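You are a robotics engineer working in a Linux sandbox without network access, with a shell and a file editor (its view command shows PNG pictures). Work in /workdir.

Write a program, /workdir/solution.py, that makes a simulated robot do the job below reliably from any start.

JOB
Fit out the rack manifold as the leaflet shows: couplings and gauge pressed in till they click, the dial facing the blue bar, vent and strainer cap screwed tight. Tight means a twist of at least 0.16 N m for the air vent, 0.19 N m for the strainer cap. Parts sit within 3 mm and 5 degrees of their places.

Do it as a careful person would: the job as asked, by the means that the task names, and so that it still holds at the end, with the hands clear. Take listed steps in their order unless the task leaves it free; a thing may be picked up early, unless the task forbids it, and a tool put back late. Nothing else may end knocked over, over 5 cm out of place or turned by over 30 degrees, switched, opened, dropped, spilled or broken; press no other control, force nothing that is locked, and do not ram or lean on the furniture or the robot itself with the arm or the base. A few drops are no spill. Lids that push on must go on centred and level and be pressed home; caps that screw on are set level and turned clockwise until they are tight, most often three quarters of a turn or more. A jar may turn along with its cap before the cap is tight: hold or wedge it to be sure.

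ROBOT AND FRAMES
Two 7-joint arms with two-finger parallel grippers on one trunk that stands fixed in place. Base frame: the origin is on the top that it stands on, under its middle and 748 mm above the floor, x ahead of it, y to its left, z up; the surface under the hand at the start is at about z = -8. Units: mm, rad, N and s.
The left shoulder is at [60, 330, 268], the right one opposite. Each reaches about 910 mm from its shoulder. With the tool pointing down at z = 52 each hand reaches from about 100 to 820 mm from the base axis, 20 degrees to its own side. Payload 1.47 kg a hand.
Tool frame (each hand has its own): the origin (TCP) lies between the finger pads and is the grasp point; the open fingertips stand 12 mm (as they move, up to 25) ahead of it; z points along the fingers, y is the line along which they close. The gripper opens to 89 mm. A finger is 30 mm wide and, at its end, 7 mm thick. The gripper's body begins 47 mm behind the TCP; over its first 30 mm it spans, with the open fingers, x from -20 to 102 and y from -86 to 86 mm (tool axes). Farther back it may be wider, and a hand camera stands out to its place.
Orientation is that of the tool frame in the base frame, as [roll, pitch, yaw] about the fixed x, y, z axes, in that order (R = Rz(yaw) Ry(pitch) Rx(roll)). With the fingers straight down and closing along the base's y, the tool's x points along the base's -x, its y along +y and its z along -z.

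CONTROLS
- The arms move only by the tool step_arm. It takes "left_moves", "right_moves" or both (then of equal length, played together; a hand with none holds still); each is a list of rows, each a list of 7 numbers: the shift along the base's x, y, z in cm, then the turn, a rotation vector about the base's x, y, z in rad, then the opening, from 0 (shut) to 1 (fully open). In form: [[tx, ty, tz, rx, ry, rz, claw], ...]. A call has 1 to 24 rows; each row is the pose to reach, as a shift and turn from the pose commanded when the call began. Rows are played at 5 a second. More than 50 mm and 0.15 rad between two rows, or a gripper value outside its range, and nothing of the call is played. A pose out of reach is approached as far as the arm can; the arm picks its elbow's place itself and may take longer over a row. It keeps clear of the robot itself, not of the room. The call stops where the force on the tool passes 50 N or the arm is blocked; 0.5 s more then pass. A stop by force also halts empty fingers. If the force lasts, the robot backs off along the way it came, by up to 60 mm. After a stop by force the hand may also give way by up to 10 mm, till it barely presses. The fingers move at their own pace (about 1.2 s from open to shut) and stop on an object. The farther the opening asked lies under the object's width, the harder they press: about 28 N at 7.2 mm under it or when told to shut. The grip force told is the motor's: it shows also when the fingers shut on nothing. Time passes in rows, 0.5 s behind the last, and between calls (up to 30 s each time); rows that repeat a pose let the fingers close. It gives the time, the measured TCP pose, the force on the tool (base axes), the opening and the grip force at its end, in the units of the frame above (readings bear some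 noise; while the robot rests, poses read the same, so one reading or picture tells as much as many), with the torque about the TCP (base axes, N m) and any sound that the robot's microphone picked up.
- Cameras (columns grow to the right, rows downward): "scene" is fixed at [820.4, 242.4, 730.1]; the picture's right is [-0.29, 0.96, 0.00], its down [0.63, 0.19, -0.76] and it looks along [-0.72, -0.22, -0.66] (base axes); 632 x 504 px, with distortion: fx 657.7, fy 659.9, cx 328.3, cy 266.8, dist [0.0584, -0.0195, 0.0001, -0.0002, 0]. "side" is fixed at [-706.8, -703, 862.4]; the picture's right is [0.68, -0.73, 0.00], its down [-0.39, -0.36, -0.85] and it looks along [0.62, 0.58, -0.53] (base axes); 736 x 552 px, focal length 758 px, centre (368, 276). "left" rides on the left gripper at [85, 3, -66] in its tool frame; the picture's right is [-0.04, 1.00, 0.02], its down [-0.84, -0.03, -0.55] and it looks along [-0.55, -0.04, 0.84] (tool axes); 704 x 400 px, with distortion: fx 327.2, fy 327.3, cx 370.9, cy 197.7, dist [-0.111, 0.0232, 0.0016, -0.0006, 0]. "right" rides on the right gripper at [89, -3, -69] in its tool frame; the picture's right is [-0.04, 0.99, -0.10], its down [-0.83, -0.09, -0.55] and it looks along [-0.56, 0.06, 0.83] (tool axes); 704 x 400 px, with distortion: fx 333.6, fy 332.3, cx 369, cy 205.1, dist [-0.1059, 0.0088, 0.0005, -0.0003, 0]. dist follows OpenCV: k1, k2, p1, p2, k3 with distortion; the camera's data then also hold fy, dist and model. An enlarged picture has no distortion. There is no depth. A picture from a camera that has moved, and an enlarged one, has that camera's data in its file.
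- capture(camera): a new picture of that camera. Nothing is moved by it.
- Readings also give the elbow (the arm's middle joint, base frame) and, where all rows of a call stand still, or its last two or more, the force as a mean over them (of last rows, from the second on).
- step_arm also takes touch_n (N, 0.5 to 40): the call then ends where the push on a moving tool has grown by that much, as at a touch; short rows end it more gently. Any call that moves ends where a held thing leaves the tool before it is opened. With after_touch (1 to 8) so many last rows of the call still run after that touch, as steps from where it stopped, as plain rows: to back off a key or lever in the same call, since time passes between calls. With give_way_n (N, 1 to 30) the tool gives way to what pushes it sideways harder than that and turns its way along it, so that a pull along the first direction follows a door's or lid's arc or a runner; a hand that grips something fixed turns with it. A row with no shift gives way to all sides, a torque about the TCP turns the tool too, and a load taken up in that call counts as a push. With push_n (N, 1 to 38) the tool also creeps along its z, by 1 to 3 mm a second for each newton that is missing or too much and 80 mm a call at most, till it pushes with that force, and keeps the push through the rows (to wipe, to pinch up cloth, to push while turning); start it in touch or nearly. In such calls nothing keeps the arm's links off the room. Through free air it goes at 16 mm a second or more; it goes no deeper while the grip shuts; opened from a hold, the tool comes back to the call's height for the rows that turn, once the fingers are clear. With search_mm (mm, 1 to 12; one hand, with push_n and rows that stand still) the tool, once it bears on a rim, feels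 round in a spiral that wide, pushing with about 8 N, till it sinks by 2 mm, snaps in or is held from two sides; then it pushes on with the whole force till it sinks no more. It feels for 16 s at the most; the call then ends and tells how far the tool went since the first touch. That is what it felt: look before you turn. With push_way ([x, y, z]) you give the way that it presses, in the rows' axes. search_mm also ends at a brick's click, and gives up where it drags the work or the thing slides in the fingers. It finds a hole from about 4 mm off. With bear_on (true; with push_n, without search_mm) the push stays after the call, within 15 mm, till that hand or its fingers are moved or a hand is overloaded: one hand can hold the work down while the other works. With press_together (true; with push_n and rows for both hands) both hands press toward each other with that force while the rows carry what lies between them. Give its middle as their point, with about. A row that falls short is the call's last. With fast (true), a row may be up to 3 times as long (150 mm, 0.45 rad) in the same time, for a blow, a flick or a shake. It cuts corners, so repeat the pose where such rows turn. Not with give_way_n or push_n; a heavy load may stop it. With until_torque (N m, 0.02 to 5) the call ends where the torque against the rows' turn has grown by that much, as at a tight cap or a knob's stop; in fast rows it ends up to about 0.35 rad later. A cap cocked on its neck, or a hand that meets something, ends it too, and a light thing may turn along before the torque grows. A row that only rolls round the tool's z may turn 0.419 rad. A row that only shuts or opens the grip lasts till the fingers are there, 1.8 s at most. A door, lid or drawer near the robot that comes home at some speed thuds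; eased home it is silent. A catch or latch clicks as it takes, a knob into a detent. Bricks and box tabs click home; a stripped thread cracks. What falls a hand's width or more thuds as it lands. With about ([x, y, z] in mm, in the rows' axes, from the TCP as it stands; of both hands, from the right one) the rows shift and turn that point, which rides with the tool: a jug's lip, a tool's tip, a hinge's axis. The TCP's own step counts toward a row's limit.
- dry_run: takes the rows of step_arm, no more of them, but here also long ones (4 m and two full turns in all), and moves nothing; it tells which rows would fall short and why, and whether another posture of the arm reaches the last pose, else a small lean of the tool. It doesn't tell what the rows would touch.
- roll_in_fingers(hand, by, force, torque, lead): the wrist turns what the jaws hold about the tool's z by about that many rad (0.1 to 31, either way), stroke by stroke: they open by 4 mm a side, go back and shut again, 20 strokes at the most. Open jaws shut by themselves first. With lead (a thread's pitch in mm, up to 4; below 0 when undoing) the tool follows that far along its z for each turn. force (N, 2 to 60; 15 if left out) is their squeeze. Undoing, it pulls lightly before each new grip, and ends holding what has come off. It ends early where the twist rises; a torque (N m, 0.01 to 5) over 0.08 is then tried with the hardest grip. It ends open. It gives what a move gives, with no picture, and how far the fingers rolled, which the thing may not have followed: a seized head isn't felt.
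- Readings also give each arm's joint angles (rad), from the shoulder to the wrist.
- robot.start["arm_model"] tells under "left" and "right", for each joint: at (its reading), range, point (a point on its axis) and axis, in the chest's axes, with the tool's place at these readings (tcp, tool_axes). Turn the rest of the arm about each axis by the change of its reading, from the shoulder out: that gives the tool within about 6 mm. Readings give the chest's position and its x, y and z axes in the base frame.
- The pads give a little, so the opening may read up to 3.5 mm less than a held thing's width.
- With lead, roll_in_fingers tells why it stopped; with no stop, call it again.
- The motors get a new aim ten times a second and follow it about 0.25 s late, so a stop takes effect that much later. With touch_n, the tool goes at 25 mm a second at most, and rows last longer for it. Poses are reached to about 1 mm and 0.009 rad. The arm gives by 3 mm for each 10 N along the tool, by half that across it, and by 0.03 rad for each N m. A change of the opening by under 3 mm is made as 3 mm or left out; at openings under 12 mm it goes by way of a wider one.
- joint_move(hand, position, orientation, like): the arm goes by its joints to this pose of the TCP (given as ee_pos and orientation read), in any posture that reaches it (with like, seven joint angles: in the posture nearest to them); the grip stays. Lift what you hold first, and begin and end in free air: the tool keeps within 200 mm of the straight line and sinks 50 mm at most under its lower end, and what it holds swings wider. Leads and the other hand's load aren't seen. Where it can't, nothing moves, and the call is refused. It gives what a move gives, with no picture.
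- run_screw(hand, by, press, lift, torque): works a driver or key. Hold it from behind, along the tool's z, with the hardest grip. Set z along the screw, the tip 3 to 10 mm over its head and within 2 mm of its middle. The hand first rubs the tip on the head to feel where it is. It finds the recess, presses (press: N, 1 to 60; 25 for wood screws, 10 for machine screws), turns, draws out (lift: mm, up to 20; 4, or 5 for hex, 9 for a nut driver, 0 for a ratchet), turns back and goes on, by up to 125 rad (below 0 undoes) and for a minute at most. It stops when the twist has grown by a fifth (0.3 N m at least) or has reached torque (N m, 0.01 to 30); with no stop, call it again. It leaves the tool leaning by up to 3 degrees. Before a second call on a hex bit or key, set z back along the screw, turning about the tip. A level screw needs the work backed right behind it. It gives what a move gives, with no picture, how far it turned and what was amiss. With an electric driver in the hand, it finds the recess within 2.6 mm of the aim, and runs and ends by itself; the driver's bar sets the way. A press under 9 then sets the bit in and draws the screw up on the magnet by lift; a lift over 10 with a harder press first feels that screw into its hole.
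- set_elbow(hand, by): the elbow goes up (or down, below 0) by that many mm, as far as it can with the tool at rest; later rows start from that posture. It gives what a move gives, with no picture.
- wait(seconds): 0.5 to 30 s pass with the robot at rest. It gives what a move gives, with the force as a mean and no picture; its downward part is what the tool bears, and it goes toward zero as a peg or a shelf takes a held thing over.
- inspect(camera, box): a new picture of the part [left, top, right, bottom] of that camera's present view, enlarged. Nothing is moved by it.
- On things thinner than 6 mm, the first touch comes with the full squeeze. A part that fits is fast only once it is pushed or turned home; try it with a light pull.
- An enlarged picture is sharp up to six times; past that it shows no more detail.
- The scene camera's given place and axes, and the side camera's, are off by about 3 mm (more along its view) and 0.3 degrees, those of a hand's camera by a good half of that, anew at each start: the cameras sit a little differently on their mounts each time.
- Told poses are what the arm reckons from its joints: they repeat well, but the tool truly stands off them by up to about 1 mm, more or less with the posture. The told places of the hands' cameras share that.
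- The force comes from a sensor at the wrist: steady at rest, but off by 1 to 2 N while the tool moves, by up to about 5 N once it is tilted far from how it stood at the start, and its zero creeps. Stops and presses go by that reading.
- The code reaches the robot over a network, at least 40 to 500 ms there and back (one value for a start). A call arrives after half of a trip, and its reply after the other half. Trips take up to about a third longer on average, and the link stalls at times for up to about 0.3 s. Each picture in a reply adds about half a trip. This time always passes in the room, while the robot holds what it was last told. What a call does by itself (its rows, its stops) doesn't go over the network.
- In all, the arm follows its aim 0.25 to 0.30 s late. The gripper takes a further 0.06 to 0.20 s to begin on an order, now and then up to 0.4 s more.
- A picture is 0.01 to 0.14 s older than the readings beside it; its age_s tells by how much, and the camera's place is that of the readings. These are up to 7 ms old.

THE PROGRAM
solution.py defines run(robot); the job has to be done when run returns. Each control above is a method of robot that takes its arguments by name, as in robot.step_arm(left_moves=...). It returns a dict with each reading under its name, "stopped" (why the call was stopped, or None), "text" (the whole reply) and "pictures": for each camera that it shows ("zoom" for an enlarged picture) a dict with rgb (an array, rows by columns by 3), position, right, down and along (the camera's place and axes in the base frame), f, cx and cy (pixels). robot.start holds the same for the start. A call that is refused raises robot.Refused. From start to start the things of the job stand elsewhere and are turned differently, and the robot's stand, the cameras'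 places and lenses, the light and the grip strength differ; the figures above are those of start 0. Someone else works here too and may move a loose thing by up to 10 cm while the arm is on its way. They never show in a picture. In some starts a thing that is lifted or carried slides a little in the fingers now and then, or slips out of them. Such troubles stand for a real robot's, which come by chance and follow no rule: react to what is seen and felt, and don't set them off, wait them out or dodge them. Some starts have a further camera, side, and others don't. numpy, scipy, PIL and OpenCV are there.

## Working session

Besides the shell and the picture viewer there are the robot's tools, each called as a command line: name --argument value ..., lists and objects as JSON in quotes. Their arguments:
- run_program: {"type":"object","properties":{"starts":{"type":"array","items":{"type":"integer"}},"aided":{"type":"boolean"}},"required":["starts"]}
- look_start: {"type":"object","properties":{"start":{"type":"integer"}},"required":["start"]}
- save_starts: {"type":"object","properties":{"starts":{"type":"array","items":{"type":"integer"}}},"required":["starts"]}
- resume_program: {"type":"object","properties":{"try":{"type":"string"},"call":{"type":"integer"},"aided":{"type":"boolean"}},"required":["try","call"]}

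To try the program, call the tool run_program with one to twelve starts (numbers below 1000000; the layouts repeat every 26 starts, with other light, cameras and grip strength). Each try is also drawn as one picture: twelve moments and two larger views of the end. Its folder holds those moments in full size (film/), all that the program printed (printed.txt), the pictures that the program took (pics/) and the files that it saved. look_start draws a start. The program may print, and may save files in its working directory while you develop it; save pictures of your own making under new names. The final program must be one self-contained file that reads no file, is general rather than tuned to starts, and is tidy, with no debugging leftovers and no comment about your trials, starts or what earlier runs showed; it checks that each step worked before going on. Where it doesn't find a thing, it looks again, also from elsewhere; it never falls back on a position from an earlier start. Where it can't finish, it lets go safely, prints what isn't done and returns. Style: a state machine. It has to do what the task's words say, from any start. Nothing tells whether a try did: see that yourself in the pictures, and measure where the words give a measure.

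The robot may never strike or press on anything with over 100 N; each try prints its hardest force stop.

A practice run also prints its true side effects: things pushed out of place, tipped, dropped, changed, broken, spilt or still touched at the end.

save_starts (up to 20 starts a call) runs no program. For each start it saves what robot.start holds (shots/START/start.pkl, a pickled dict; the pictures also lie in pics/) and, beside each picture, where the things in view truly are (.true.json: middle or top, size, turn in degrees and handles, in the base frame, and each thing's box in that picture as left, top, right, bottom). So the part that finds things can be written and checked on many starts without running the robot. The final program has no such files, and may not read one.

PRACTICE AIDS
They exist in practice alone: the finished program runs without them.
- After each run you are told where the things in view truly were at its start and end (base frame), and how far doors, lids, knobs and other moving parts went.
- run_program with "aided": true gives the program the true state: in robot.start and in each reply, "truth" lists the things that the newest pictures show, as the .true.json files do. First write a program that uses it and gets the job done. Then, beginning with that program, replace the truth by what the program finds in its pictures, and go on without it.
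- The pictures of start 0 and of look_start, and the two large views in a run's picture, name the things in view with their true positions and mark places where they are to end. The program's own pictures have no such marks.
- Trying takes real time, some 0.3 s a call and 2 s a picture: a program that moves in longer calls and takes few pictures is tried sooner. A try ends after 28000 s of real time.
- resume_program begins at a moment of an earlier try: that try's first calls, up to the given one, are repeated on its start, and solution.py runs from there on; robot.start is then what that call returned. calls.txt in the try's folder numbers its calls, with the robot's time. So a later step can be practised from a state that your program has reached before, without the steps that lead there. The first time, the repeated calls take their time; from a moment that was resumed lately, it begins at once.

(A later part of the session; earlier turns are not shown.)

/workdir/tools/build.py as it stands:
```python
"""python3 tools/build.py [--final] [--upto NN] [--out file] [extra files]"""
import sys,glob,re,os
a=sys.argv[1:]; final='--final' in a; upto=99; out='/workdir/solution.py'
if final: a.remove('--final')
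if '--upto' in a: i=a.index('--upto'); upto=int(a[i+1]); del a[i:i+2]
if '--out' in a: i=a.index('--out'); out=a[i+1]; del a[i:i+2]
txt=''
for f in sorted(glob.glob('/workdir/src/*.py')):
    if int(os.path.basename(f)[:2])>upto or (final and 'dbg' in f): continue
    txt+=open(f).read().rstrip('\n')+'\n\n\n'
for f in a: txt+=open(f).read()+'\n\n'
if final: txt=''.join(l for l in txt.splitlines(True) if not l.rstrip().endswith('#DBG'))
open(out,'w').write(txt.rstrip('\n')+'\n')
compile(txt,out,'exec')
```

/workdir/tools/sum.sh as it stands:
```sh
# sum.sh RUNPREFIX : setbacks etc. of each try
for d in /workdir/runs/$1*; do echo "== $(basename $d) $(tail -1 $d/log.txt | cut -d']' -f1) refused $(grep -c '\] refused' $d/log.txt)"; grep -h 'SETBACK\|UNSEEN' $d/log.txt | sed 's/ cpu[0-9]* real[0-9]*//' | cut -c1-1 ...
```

run_program --starts '[20029,20030,20031,20032,20033,20034,20035,20036,20037,20038,20039,20040]'

```text
start 20029: the program ran to its end; ended at 1117 s after 548 calls; force stops 1, the hardest at 50 N; side effects: none; picture: runs/052_start20029/film.png
truly, at the start (base frame, mm): mesh strainer middle [163.0, -198.0, 22.0], turned -145.0 degrees; blue port coupling middle [102.0, -131.0, 9.0], turned -117.0 degrees; blue port coupling middle [410.0, 142.0, 9.0], turned 157.0 degrees; blue port coupling middle [391.0, -223.0, 9.0], turned 154.0 degrees; red port coupling middle [390.0, -2.0, 9.0], turned -146.0 degrees; red port coupling middle [219.0, -650.0, 9.0], turned 100.0 degrees; red port coupling middle [364.0, -382.0, 9.0], turned -28.0 degrees; strainer cap middle [324.0, -31.0, 10.0], turned 16.0 degrees; air vent middle [133.0, -570.0, 11.0], turned -155.0 degrees; push-in gauge middle [315.0, -667.0, 8.0], turned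 63.0 degrees; manifold leaflet middle [581.0, -284.0, 139.0], turned -86.0 degrees; thread tape roll middle [636.0, 96.0, 6.0], turned -97.0 degrees; parts carton middle [594.0, 235.0, 39.0], turned -84.0 degrees
truly, at the end (base frame, mm): mesh strainer middle [245.0, -327.0, 71.0], turned -141.0 degrees; blue port coupling middle [238.0, -204.0, 76.0], turned 160.0 degrees; blue port coupling middle [235.0, -152.0, 76.0], turned 70.0 degrees; blue port coupling middle [241.0, -256.0, 76.0], turned -10.0 degrees; red port coupling middle [297.0, -149.0, 76.0], turned 27.0 degrees; red port coupling middle [300.0, -201.0, 76.0], turned -19.0 degrees; red port coupling middle [303.0, -253.0, 76.0], turned -70.0 degrees; strainer cap middle [245.0, -327.0, 89.0], turned -35.0 degrees; air vent middle [249.0, -398.0, 78.0], turned 153.0 degrees; push-in gauge middle [309.0, -361.0, 88.0], turned -87.0 degrees

start 20030: the program ran to its end; ended at 1387 s after 626 calls; force stops 0; side effects: none; picture: runs/052_start20030/film.png
truly, at the start (base frame, mm): mesh strainer middle [351.0, -606.0, 18.0], turned -55.0 degrees; blue port coupling middle [436.0, -111.0, 5.0], turned 139.0 degrees; blue port coupling middle [434.0, 218.0, 5.0], turned -38.0 degrees; blue port coupling middle [164.0, 185.0, 5.0], turned 82.0 degrees; red port coupling middle [219.0, -166.0, 5.0], turned -113.0 degrees; red port coupling middle [259.0, 249.0, 5.0], turned -107.0 degrees; red port coupling middle [130.0, 71.0, 5.0], turned 179.0 degrees; strainer cap middle [444.0, -179.0, 6.0], turned -79.0 degrees; air vent middle [277.0, -602.0, 7.0], turned -35.0 degrees; push-in gauge middle [444.0, -439.0, 4.0], turned -171.0 degrees; manifold leaflet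 middle [610.0, -110.0, 133.0], turned -87.0 degrees; thread tape roll middle [632.0, 210.0, 1.0], turned -94.0 degrees
truly, at the end (base frame, mm): mesh strainer middle [295.0, -212.0, 68.0], turned -4.0 degrees; blue port coupling middle [289.0, -139.0, 74.0], turned -176.0 degrees; blue port coupling middle [280.0, -33.0, 74.0], turned 129.0 degrees; blue port coupling middle [285.0, -86.0, 74.0], turned 152.0 degrees; red port coupling middle [353.0, -134.0, 74.0], turned -152.0 degrees; red port coupling middle [348.0, -81.0, 74.0], turned -152.0 degrees; red port coupling middle [344.0, -27.0, 74.0], turned -131.0 degrees; strainer cap middle [295.0, -211.0, 87.0], turned -10.0 degrees; air vent middle [302.0, -284.0, 76.0], turned -14.0 degrees; push-in gauge middle [363.0, -245.0, 86.0], turned -85.0 degrees

start 20031: the program ran to its end; ended at 1476 s after 639 calls; force stops 0; side effects: none; picture: runs/052_start20031/film.png
truly, at the start (base frame, mm): mesh strainer middle [198.0, -432.0, 24.0], turned 139.0 degrees; blue port coupling middle [290.0, -80.0, 27.0], turned 110.0 degrees; blue port coupling middle [44.0, 88.0, 11.0], turned 30.0 degrees; blue port coupling middle [404.0, -36.0, 11.0], turned -135.0 degrees; red port coupling middle [142.0, 91.0, 11.0], turned -85.0 degrees; red port coupling middle [122.0, -220.0, 11.0], turned -6.0 degrees; red port coupling middle [447.0, 92.0, 11.0], turned -146.0 degrees; strainer cap middle [83.0, -547.0, 12.0], turned 15.0 degrees; air vent middle [419.0, -349.0, 13.0], turned 34.0 degrees; push-in gauge middle [338.0, -423.0, 39.0], turned 5.0 degrees; manifold leaflet middle [572.0, -234.0, 127.0], turned -85.0 degrees; thread tape roll middle [592.0, 151.0, 7.0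], turned -84.0 degrees; parts carton middle [582.0, 281.0, 44.0], turned -60.0 degrees
truly, at the end (base frame, mm): mesh strainer middle [265.0, -281.0, 73.0], turned 96.0 degrees; blue port coupling middle [261.0, -159.0, 78.0], turned 111.0 degrees; blue port coupling middle [263.0, -211.0, 79.0], turned 18.0 degrees; blue port coupling middle [260.0, -107.0, 78.0], turned 178.0 degrees; red port coupling middle [323.0, -157.0, 79.0], turned 103.0 degrees; red port coupling middle [325.0, -209.0, 78.0], turned 39.0 degrees; red port coupling middle [322.0, -105.0, 78.0], turned 66.0 degrees; strainer cap middle [265.0, -282.0, 91.0], turned -75.0 degrees; air vent middle [267.0, -352.0, 80.0], turned 56.0 degrees; push-in gauge middle [329.0, -318.0, 90.0], turned -89.0 degrees

start 20032: the program ran to its end; ended at 1271 s after 533 calls; force stops 0; side effects: none; picture: runs/052_start20032/film.png
truly, at the start (base frame, mm): mesh strainer middle [452.0, -82.0, 17.0], turned 33.0 degrees; blue port coupling middle [92.0, 31.0, 4.0], turned -110.0 degrees; blue port coupling middle [186.0, -189.0, 4.0], turned -49.0 degrees; blue port coupling middle [194.0, -80.0, 4.0], turned 80.0 degrees; red port coupling middle [129.0, -115.0, 4.0], turned -92.0 degrees; red port coupling middle [253.0, 15.0, 4.0], turned 35.0 degrees; red port coupling middle [191.0, 278.0, 4.0], turned -123.0 degrees; strainer cap middle [509.0, -307.0, 5.0], turned -121.0 degrees; air vent middle [349.0, -496.0, 6.0], turned -158.0 degrees; push-in gauge middle [182.0, -279.0, 4.0], turned 30.0 degrees; manifold leaflet middle [637.0, -101.0, 129.0], turned -85.0 degrees; thread tape roll middle [596.0, 249.0, 1.0], turned -120.0 degrees
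truly, at the end (base frame, mm): mesh strainer middle [308.0, -220.0, 66.0], turned 21.0 degrees; blue port coupling middle [300.0, -151.0, 71.0], turned 6.0 degrees; blue port coupling middle [294.0, -100.0, 71.0], turned -174.0 degrees; blue port coupling middle [288.0, -49.0, 71.0], turned -155.0 degrees; red port coupling middle [350.0, -42.0, 71.0], turned 141.0 degrees; red port coupling middle [355.0, -93.0, 71.0], turned -54.0 degrees; red port coupling middle [361.0, -143.0, 72.0], turned -62.0 degrees; strainer cap middle [308.0, -220.0, 83.0], turned 7.0 degrees; air vent middle [316.0, -289.0, 73.0], turned -152.0 degrees; push-in gauge middle [374.0, -250.0, 83.0], turned -84.0 degrees

start 20033: the program ran to its end; ended at 1187 s after 569 calls; force stops 0; side effects: none; picture: runs/052_start20033/film.png
truly, at the start (base frame, mm): mesh strainer middle [244.0, 314.0, 20.0], turned -82.0 degrees; blue port coupling middle [205.0, 286.0, 7.0], turned 142.0 degrees; blue port coupling middle [585.0, 240.0, 7.0], turned 81.0 degrees; blue port coupling middle [360.0, 411.0, 7.0], turned 171.0 degrees; red port coupling middle [308.0, 349.0, 7.0], turned 103.0 degrees; red port coupling middle [525.0, 466.0, 7.0], turned 31.0 degrees; red port coupling middle [484.0, 621.0, 7.0], turned 160.0 degrees; strainer cap middle [112.0, -148.0, 8.0], turned 137.0 degrees; air vent middle [17.0, 120.0, 9.0], turned -130.0 degrees; push-in gauge middle [178.0, 213.0, 6.0], turned 17.0 degrees; manifold leaflet middle [559.0, 20.0, 126.0], turned -140.0 degrees
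truly, at the end (base frame, mm): mesh strainer middle [303.0, 182.0, 69.0], turned -85.0 degrees; blue port coupling middle [356.0, 229.0, 74.0], turned -164.0 degrees; blue port coupling middle [395.0, 263.0, 75.0], turned 107.0 degrees; blue port coupling middle [434.0, 297.0, 76.0], turned 63.0 degrees; red port coupling middle [437.0, 217.0, 74.0], turned -120.0 degrees; red port coupling middle [398.0, 182.0, 74.0], turned -117.0 degrees; red port coupling middle [475.0, 251.0, 75.0], turned 65.0 degrees; strainer cap middle [303.0, 182.0, 87.0], turned -67.0 degrees; air vent middle [250.0, 135.0, 77.0], turned -78.0 degrees; push-in gauge middle [317.0, 110.0, 87.0], turned -138.0 degrees

start 20034: the program ran to its end; ended at 1309 s after 603 calls; force stops 1, the hardest at 50 N; side effects: none; picture: runs/052_start20034/film.png
truly, at the start (base frame, mm): mesh strainer middle [126.0, -523.0, 20.0], turned -22.0 degrees; blue port coupling middle [319.0, 237.0, 6.0], turned 52.0 degrees; blue port coupling middle [184.0, -156.0, 6.0], turned 26.0 degrees; blue port coupling middle [209.0, 89.0, 6.0], turned 177.0 degrees; red port coupling middle [400.0, -36.0, 6.0], turned -159.0 degrees; red port coupling middle [498.0, 108.0, 6.0], turned -170.0 degrees; red port coupling middle [395.0, -222.0, 6.0], turned 177.0 degrees; strainer cap middle [463.0, -524.0, 7.0], turned 44.0 degrees; air vent middle [397.0, -401.0, 9.0], turned -27.0 degrees; push-in gauge middle [186.0, -259.0, 6.0], turned -37.0 degrees; manifold leaflet middle [565.0, -203.0, 129.0], turned -96.0 degrees
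truly, at the end (base frame, mm): mesh strainer middle [265.0, -267.0, 70.0], turned 40.0 degrees; blue port coupling middle [272.0, -195.0, 76.0], turned 174.0 degrees; blue port coupling middle [282.0, -89.0, 76.0], turned -167.0 degrees; blue port coupling middle [277.0, -142.0, 76.0], turned 178.0 degrees; red port coupling middle [341.0, -148.0, 76.0], turned 151.0 degrees; red port coupling middle [346.0, -95.0, 76.0], turned 41.0 degrees; red port coupling middle [336.0, -201.0, 76.0], turned -52.0 degrees; strainer cap middle [265.0, -267.0, 89.0], turned -25.0 degrees; air vent middle [258.0, -339.0, 78.0], turned 61.0 degrees; push-in gauge middle [326.0, -312.0, 88.0], turned -96.0 degrees

start 20035: the program ran to its end; ended at 1258 s after 557 calls; force stops 0; side effects: none; picture: runs/052_start20035/film.png
truly, at the start (base frame, mm): mesh strainer middle [169.0, -222.0, 23.0], turned -40.0 degrees; blue port coupling middle [538.0, -4.0, 10.0], turned 25.0 degrees; blue port coupling middle [397.0, -79.0, 27.0], turned -122.0 degrees; blue port coupling middle [426.0, 61.0, 10.0], turned -44.0 degrees; red port coupling middle [182.0, 91.0, 10.0], turned 46.0 degrees; red port coupling middle [195.0, 244.0, 10.0], turned 37.0 degrees; red port coupling middle [460.0, -43.0, 10.0], turned 45.0 degrees; strainer cap middle [208.0, -297.0, 11.0], turned 39.0 degrees; air vent middle [429.0, -283.0, 12.0], turned 84.0 degrees; push-in gauge middle [443.0, -163.0, 9.0], turned -124.0 degrees; manifold leaflet middle [616.0, -285.0, 123.0], turned -89.0 degrees
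truly, at the end (base frame, mm): mesh strainer middle [292.0, -260.0, 74.0], turned -17.0 degrees; blue port coupling middle [294.0, -78.0, 80.0], turned -160.0 degrees; blue port coupling middle [292.0, -185.0, 80.0], turned -147.0 degrees; blue port coupling middle [293.0, -132.0, 80.0], turned 95.0 degrees; red port coupling middle [358.0, -133.0, 80.0], turned 174.0 degrees; red port coupling middle [357.0, -187.0, 80.0], turned -45.0 degrees; red port coupling middle [359.0, -79.0, 80.0], turned 22.0 degrees; strainer cap middle [291.0, -259.0, 93.0], turned -138.0 degrees; air vent middle [290.0, -333.0, 82.0], turned -44.0 degrees; push-in gauge middle [356.0, -300.0, 92.0], turned -91.0 degrees

start 20036: the program ran to its end; ended at 1146 s after 548 calls; force stops 1, the hardest at 50 N; side effects: none; picture: runs/052_start20036/film.png
truly, at the start (base frame, mm): mesh strainer middle [355.0, -315.0, 24.0], turned 60.0 degrees; blue port coupling middle [351.0, 114.0, 10.0], turned 167.0 degrees; blue port coupling middle [166.0, -253.0, 10.0], turned -29.0 degrees; blue port coupling middle [343.0, -35.0, 10.0], turned -146.0 degrees; red port coupling middle [257.0, 78.0, 10.0], turned -149.0 degrees; red port coupling middle [435.0, -79.0, 10.0], turned -58.0 degrees; red port coupling middle [229.0, -180.0, 10.0], turned 145.0 degrees; strainer cap middle [705.0, -353.0, 11.0], turned -141.0 degrees; air vent middle [751.0, -428.0, 12.0], turned -55.0 degrees; push-in gauge middle [572.0, -604.0, 10.0], turned 108.0 degrees; manifold leaflet middle [612.0, -20.0, 129.0], turned -50.0 degrees
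truly, at the end (base frame, mm): mesh strainer middle [431.0, -277.0, 76.0], turned 61.0 degrees; blue port coupling middle [338.0, -185.0, 82.0], turned -54.0 degrees; blue port coupling middle [378.0, -224.0, 81.0], turned 57.0 degrees; blue port coupling middle [300.0, -147.0, 81.0], turned -178.0 degrees; red port coupling middle [346.0, -101.0, 81.0], turned 46.0 degrees; red port coupling middle [385.0, -140.0, 82.0], turned 49.0 degrees; red port coupling middle [424.0, -178.0, 81.0], turned -161.0 degrees; strainer cap middle [430.0, -277.0, 95.0], turned 16.0 degrees; air vent middle [483.0, -330.0, 83.0], turned -102.0 degrees; push-in gauge middle [505.0, -258.0, 94.0], turned -45.0 degrees

start 20037: the program ran to its end; ended at 1401 s after 649 calls; force stops 1, the hardest at 50 N; side effects: none; picture: runs/052_start20037/film.png
truly, at the start (base frame, mm): mesh strainer middle [155.0, -577.0, 16.0], turned -96.0 degrees; blue port coupling middle [360.0, -281.0, 2.0], turned -111.0 degrees; blue port coupling middle [425.0, 136.0, 2.0], turned 152.0 degrees; blue port coupling middle [220.0, -128.0, 2.0], turned -156.0 degrees; red port coupling middle [377.0, -190.0, 2.0], turned -53.0 degrees; red port coupling middle [192.0, -1.0, 2.0], turned 46.0 degrees; red port coupling middle [431.0, -61.0, 2.0], turned 158.0 degrees; strainer cap middle [167.0, -354.0, 3.0], turned -16.0 degrees; air vent middle [72.0, -469.0, 4.0], turned -114.0 degrees; push-in gauge middle [388.0, -446.0, 1.0], turned -23.0 degrees; thread tape roll middle [618.0, 24.0, -1.0], turned -102.0 degrees; parts carton middle [607.0, 182.0, 34.0], turned -107.0 degrees
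truly, at the end (base frame, mm): mesh strainer middle [257.0, -374.0, 67.0], turned -51.0 degrees; blue port coupling middle [257.0, -245.0, 73.0], turned 0.0 degrees; blue port coupling middle [256.0, -190.0, 73.0], turned 159.0 degrees; blue port coupling middle [257.0, -300.0, 73.0], turned 21.0 degrees; red port coupling middle [323.0, -299.0, 73.0], turned 37.0 degrees; red port coupling middle [322.0, -244.0, 73.0], turned 159.0 degrees; red port coupling middle [321.0, -190.0, 73.0], turned 22.0 degrees; strainer cap middle [258.0, -374.0, 86.0], turned -42.0 degrees; air vent middle [259.0, -449.0, 75.0], turned -151.0 degrees; push-in gauge middle [324.0, -413.0, 86.0], turned -89.0 degrees

start 20038: the program ran to its end; ended at 1283 s after 560 calls; force stops 0; side effects: none; picture: runs/052_start20038/film.png
truly, at the start (base frame, mm): mesh strainer middle [381.0, 84.0, 19.0], turned -79.0 degrees; blue port coupling middle [226.0, 99.0, 6.0], turned 107.0 degrees; blue port coupling middle [669.0, 536.0, 6.0], turned 122.0 degrees; blue port coupling middle [557.0, 320.0, 6.0], turned 109.0 degrees; red port coupling middle [557.0, 618.0, 6.0], turned -159.0 degrees; red port coupling middle [510.0, 217.0, 6.0], turned -93.0 degrees; red port coupling middle [282.0, 317.0, 6.0], turned -150.0 degrees; strainer cap middle [686.0, 377.0, 7.0], turned 0.0 degrees; air vent middle [134.0, 60.0, 9.0], turned 106.0 degrees; push-in gauge middle [187.0, 259.0, 6.0], turned -34.0 degrees; manifold leaflet middle [593.0, 83.0, 134.0], turned -130.0 degrees
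truly, at the end (base frame, mm): mesh strainer middle [322.0, 225.0, 68.0], turned -96.0 degrees; blue port coupling middle [399.0, 320.0, 74.0], turned 54.0 degrees; blue port coupling middle [432.0, 360.0, 74.0], turned 30.0 degrees; blue port coupling middle [367.0, 280.0, 74.0], turned 116.0 degrees; red port coupling middle [415.0, 242.0, 75.0], turned -102.0 degrees; red port coupling middle [480.0, 321.0, 74.0], turned 27.0 degrees; red port coupling middle [448.0, 282.0, 74.0], turned -108.0 degrees; strainer cap middle [322.0, 226.0, 86.0], turned -160.0 degrees; air vent middle [278.0, 171.0, 76.0], turned 6.0 degrees; push-in gauge middle [347.0, 157.0, 86.0], turned -129.0 degrees

start 20039: the program ran to its end; ended at 1305 s after 582 calls; force stops 0; side effects: none; picture: runs/052_start20039/film.png
truly, at the start (base frame, mm): mesh strainer middle [247.0, 339.0, 23.0], turned 57.0 degrees; blue port coupling middle [624.0, 621.0, 10.0], turned 87.0 degrees; blue port coupling middle [612.0, 300.0, 10.0], turned -48.0 degrees; blue port coupling middle [544.0, 209.0, 10.0], turned 24.0 degrees; red port coupling middle [377.0, 517.0, 10.0], turned -103.0 degrees; red port coupling middle [468.0, 403.0, 10.0], turned 152.0 degrees; red port coupling middle [502.0, 483.0, 10.0], turned -176.0 degrees; strainer cap middle [76.0, -63.0, 11.0], turned 37.0 degrees; air vent middle [54.0, 96.0, 12.0], turned 40.0 degrees; push-in gauge middle [340.0, 405.0, 9.0], turned 113.0 degrees; manifold leaflet middle [615.0, 58.0, 127.0], turned -147.0 degrees
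truly, at the end (base frame, mm): mesh strainer middle [320.0, 224.0, 74.0], turned 74.0 degrees; blue port coupling middle [458.0, 340.0, 80.0], turned 90.0 degrees; blue port coupling middle [376.0, 271.0, 80.0], turned -120.0 degrees; blue port coupling middle [417.0, 305.0, 80.0], turned 131.0 degrees; red port coupling middle [499.0, 290.0, 80.0], turned 63.0 degrees; red port coupling middle [417.0, 222.0, 80.0], turned -60.0 degrees; red port coupling middle [458.0, 256.0, 80.0], turned 39.0 degrees; strainer cap middle [320.0, 224.0, 93.0], turned -140.0 degrees; air vent middle [264.0, 177.0, 82.0], turned 60.0 degrees; push-in gauge middle [332.0, 149.0, 92.0], turned -140.0 degrees

start 20040: the program ran to its end; ended at 1362 s after 636 calls; force stops 1, the hardest at 50 N; side effects: none; picture: runs/052_start20040/film.png
truly, at the start (base frame, mm): mesh strainer middle [202.0, 251.0, 24.0], turned 53.0 degrees; blue port coupling middle [619.0, 259.0, 11.0], turned -126.0 degrees; blue port coupling middle [262.0, 389.0, 11.0], turned 152.0 degrees; blue port coupling middle [454.0, 148.0, 11.0], turned -65.0 degrees; red port coupling middle [350.0, 416.0, 11.0], turned 52.0 degrees; red port coupling middle [756.0, 446.0, 11.0], turned 125.0 degrees; red port coupling middle [750.0, 326.0, 11.0], turned 118.0 degrees; strainer cap middle [330.0, 321.0, 12.0], turned -121.0 degrees; air vent middle [39.0, 202.0, 13.0], turned 9.0 degrees; push-in gauge middle [353.0, 69.0, 10.0], turned -81.0 degrees; manifold leaflet middle [614.0, 54.0, 141.0], turned -138.0 degrees
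truly, at the end (base frame, mm): mesh strainer middle [313.0, 189.0, 73.0], turned 51.0 degrees; blue port coupling middle [441.0, 305.0, 78.0], turned 45.0 degrees; blue port coupling middle [403.0, 271.0, 78.0], turned 178.0 degrees; blue port coupling middle [365.0, 237.0, 78.0], turned -158.0 degrees; red port coupling middle [483.0, 259.0, 78.0], turned -93.0 degrees; red port coupling middle [445.0, 225.0, 78.0], turned -116.0 degrees; red port coupling middle [406.0, 191.0, 79.0], turned -104.0 degrees; strainer cap middle [312.0, 189.0, 90.0], turned 169.0 degrees; air vent middle [260.0, 142.0, 80.0], turned 1.0 degrees; push-in gauge middle [326.0, 118.0, 90.0], turned -138.0 degrees
```

```bash
cd /workdir && sh tools/sum.sh 052 2>/dev/null | head -80; python3 tools/build.py --final && python3 tools/lint.py; wc -l solution.py; grep -n "DBG\|open(" solution.py; cp solution.py bak/solution_final_a.py
```

```text
== 052_start20029 [548 1116s cpu105 real1269 refused 0
== 052_start20030 [625 1387s cpu237 real1595 refused 1
[186 387s] SETBACK Setback the left arm was stopped on its way
[215 465s] SETBACK Setback the right arm was stopped: stopped (right hand): the held thing left the tool; the commanded pose is no
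[508 1121s] SETBACK Setback the left arm was stopped on its way
[544 1221s] SETBACK Setback the right arm was stopped: stopped (right hand): the held thing left the tool; the commanded pose is n
== 052_start20031 [639 1476s cpu140 real1491 refused 0
[125 313s] SETBACK Misplaced the right jaws read 11 mm instead of 23 mm
[295 678s] UNSEEN
[573 1327s] SETBACK Setback the gauge sits 5 mm off in the fingers
== 052_start20032 [533 1270s cpu116 real1396 refused 0
== 052_start20033 [569 1187s cpu128 real1375 refused 0
== 052_start20034 [603 1309s cpu116 real1417 refused 0
== 052_start20035 [557 1258s cpu133 real1411 refused 0
[137 336s] UNSEEN
[137 336s] SETBACK Misplaced the red coupling is not where it was
== 052_start20036 [548 1146s cpu125 real1314 refused 0
[219 439s] SETBACK Misplaced the right jaws read 12 mm instead of 24 mm
== 052_start20037 [649 1401s cpu136 real1521 refused 0
[326 665s] UNSEEN
[326 665s] SETBACK Misplaced the blue coupling is not where it was
== 052_start20038 [559 1282s cpu122 real1435 refused 1
== 052_start20039 [582 1304s cpu144 real1421 refused 0
[102 253s] SETBACK Misplaced the left jaws read 12 mm instead of 23 mm
== 052_start20040 [636 1362s cpu149 real1487 refused 0
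[292 580s] SETBACK Setback the right arm was stopped on its way
[415 872s] SETBACK Setback the strainer cap does not go into its port
[435 917s] SETBACK Setback the strainer cap has moved
2874 lines
2874 solution.py
```

```bash
cd /workdir && sed -n 1,140p solution.py; grep -n -i "start [0-9]\|trial\|earlier run\|debug\|truth\|pickle\|print(" solution.py
```

```text
"""Fits out the rack manifold: six couplings, the strainer with its cap, the air vent and the gauge.

`Job`, at the end of this file, is the state machine. Its main path is

    survey -> feel_bench -> choose -> pick -> insert -> leave_in_port -> fasten -> step_done -> choose ... -> finish

where `fasten` leads to `press`, `seat`, `screw` or `face_dial`, as the part needs. A part that is awkward to take
goes by way of `put_down`, and one that is missing by way of `find`. A check that fails raises a `Setback`, which
leads to `recover`.

Units are mm, rad, N and N m. A pose is a 4 x 4 matrix, in the base frame unless another frame is named.
"""
from contextlib import suppress
from copy import copy
from dataclasses import dataclass, replace
from functools import cached_property

import cv2
import numpy as np
from scipy import ndimage
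from scipy.optimize import least_squares
from scipy.sparse.csgraph import dijkstra
from scipy.spatial.transform import Rotation


# ----------------------------------------------------------------------------
# Geometry
# ----------------------------------------------------------------------------
EX, EY, UP = np.eye(3)


def norm(v):
    return np.linalg.norm(v, axis=-1)


def unit(v):
    v = np.asarray(v, float)
    return v / np.maximum(norm(v), 1e-9)[..., None]


def level(angle):
    """The level unit vector that has this heading."""
    return np.array([np.cos(angle), np.sin(angle), 0.0])


def heading(v):
    return float(np.arctan2(v[1], v[0]))


def wrap(angle):
    return (angle + np.pi) % (2 * np.pi) - np.pi


def around(count):
    return np.arange(count) * 2 * np.pi / count


def all_around(count):
    """Unit vectors spread evenly over all directions."""
    heights = (np.arange(count) + 0.5) * 2 / count - 1
    return [np.sqrt(1 - height ** 2) * level(2.4 * k) + height * UP for k, height in enumerate(heights)]


def turn(vector):
    return Rotation.from_rotvec(vector).as_matrix()


def turn_between(start, end):
    """Rotation vector, in base axes, from the axes of one pose to those of another."""
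    return Rotation.from_matrix(end[..., :3, :3] @ np.swapaxes(start[..., :3, :3], -1, -2)).as_rotvec()


def roll_pitch_yaw(pose):
    yaw = heading(pose[:3, 0])
    rest = turn(-yaw * UP) @ pose[:3, :3]
    return [heading([rest[1, 1], -rest[1, 2]]), heading([rest[0, 0], -rest[2, 0]]), yaw]


def axes_from(z, x):
    """Right-handed axes with the given z and with x as near as may be to the given x."""
    z = unit(z)
    y = np.cross(z, x)
    if norm(y) < 1e-6:
        y = np.cross(z, np.roll(z, 1) * [1, -1, 1])
    y = unit(y)
    return np.stack([np.cross(y, z), y, z], 1)


def pose_of(axes, place):
    pose = np.eye(4)
    pose[:3, :3], pose[:3, 3] = axes, place
    return pose


def inverse(pose):
    return pose_of(pose[:3, :3].T, -pose[:3, :3].T @ pose[:3, 3])


def carry(pose, points):
    return np.asarray(points, float) @ pose[:3, :3].T + pose[:3, 3]


def shifted(pose, shift):
    return pose_of(pose[:3, :3], pose[:3, 3] + shift)


def turned(pose, vector, about=None):
    about = pose[:3, 3] if about is None else about
    axes = turn(vector)
    return pose_of(axes @ pose[:3, :3], about + axes @ (pose[:3, 3] - about))


def corner_distance(side, end):
    return np.hypot(np.maximum(side, 0), np.maximum(end, 0)) + np.minimum(np.maximum(side, end), 0)


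def first_hit(enter, leave):
    return np.where((enter < leave) & (enter > 0), enter, np.inf)


class Box:
    def __init__(self, pose, low, high):
        low, high = np.array(low, float), np.array(high, float)
        self.centre, self.axes, self.half = carry(pose, (low + high) / 2), pose[:3, :3], (high - low) / 2
        self.extent = np.abs(self.axes) @ self.half

    def distance(self, points):
        out = np.abs((points - self.centre) @ self.axes) - self.half
        return norm(np.maximum(out, 0)) + np.minimum(out.max(-1), 0)

    def hit(self, eye, rays):
        ways = rays @ self.axes + 1e-9
        middle, half = (self.centre - eye) @ self.axes / ways, self.half / np.abs(ways)
        return first_hit((middle - half).max(-1), (middle + half).min(-1))


class Drum:
    def __init__(self, start, end, radius):
        start, end = np.array(start, float), np.array(end, float)
        self.centre, self.axis = (start + end) / 2, unit(end - start)
1590:    def footprint(self, solids, spare):
1602:        unknown = (~self.bare & ~self.footprint(self.fixtures() + self.plates, 24)).astype(np.uint8)
1660:        self.bare |= self.footprint([solid for part in shown for solid in part.solids()], 16)
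1941:        """Grips on a part that is hemmed in, found by trial. They are good enough to take it to a freer place."""
2659:                print(f"Not done: {port} ({self.setbacks.get(port, 'not reached')})")
```

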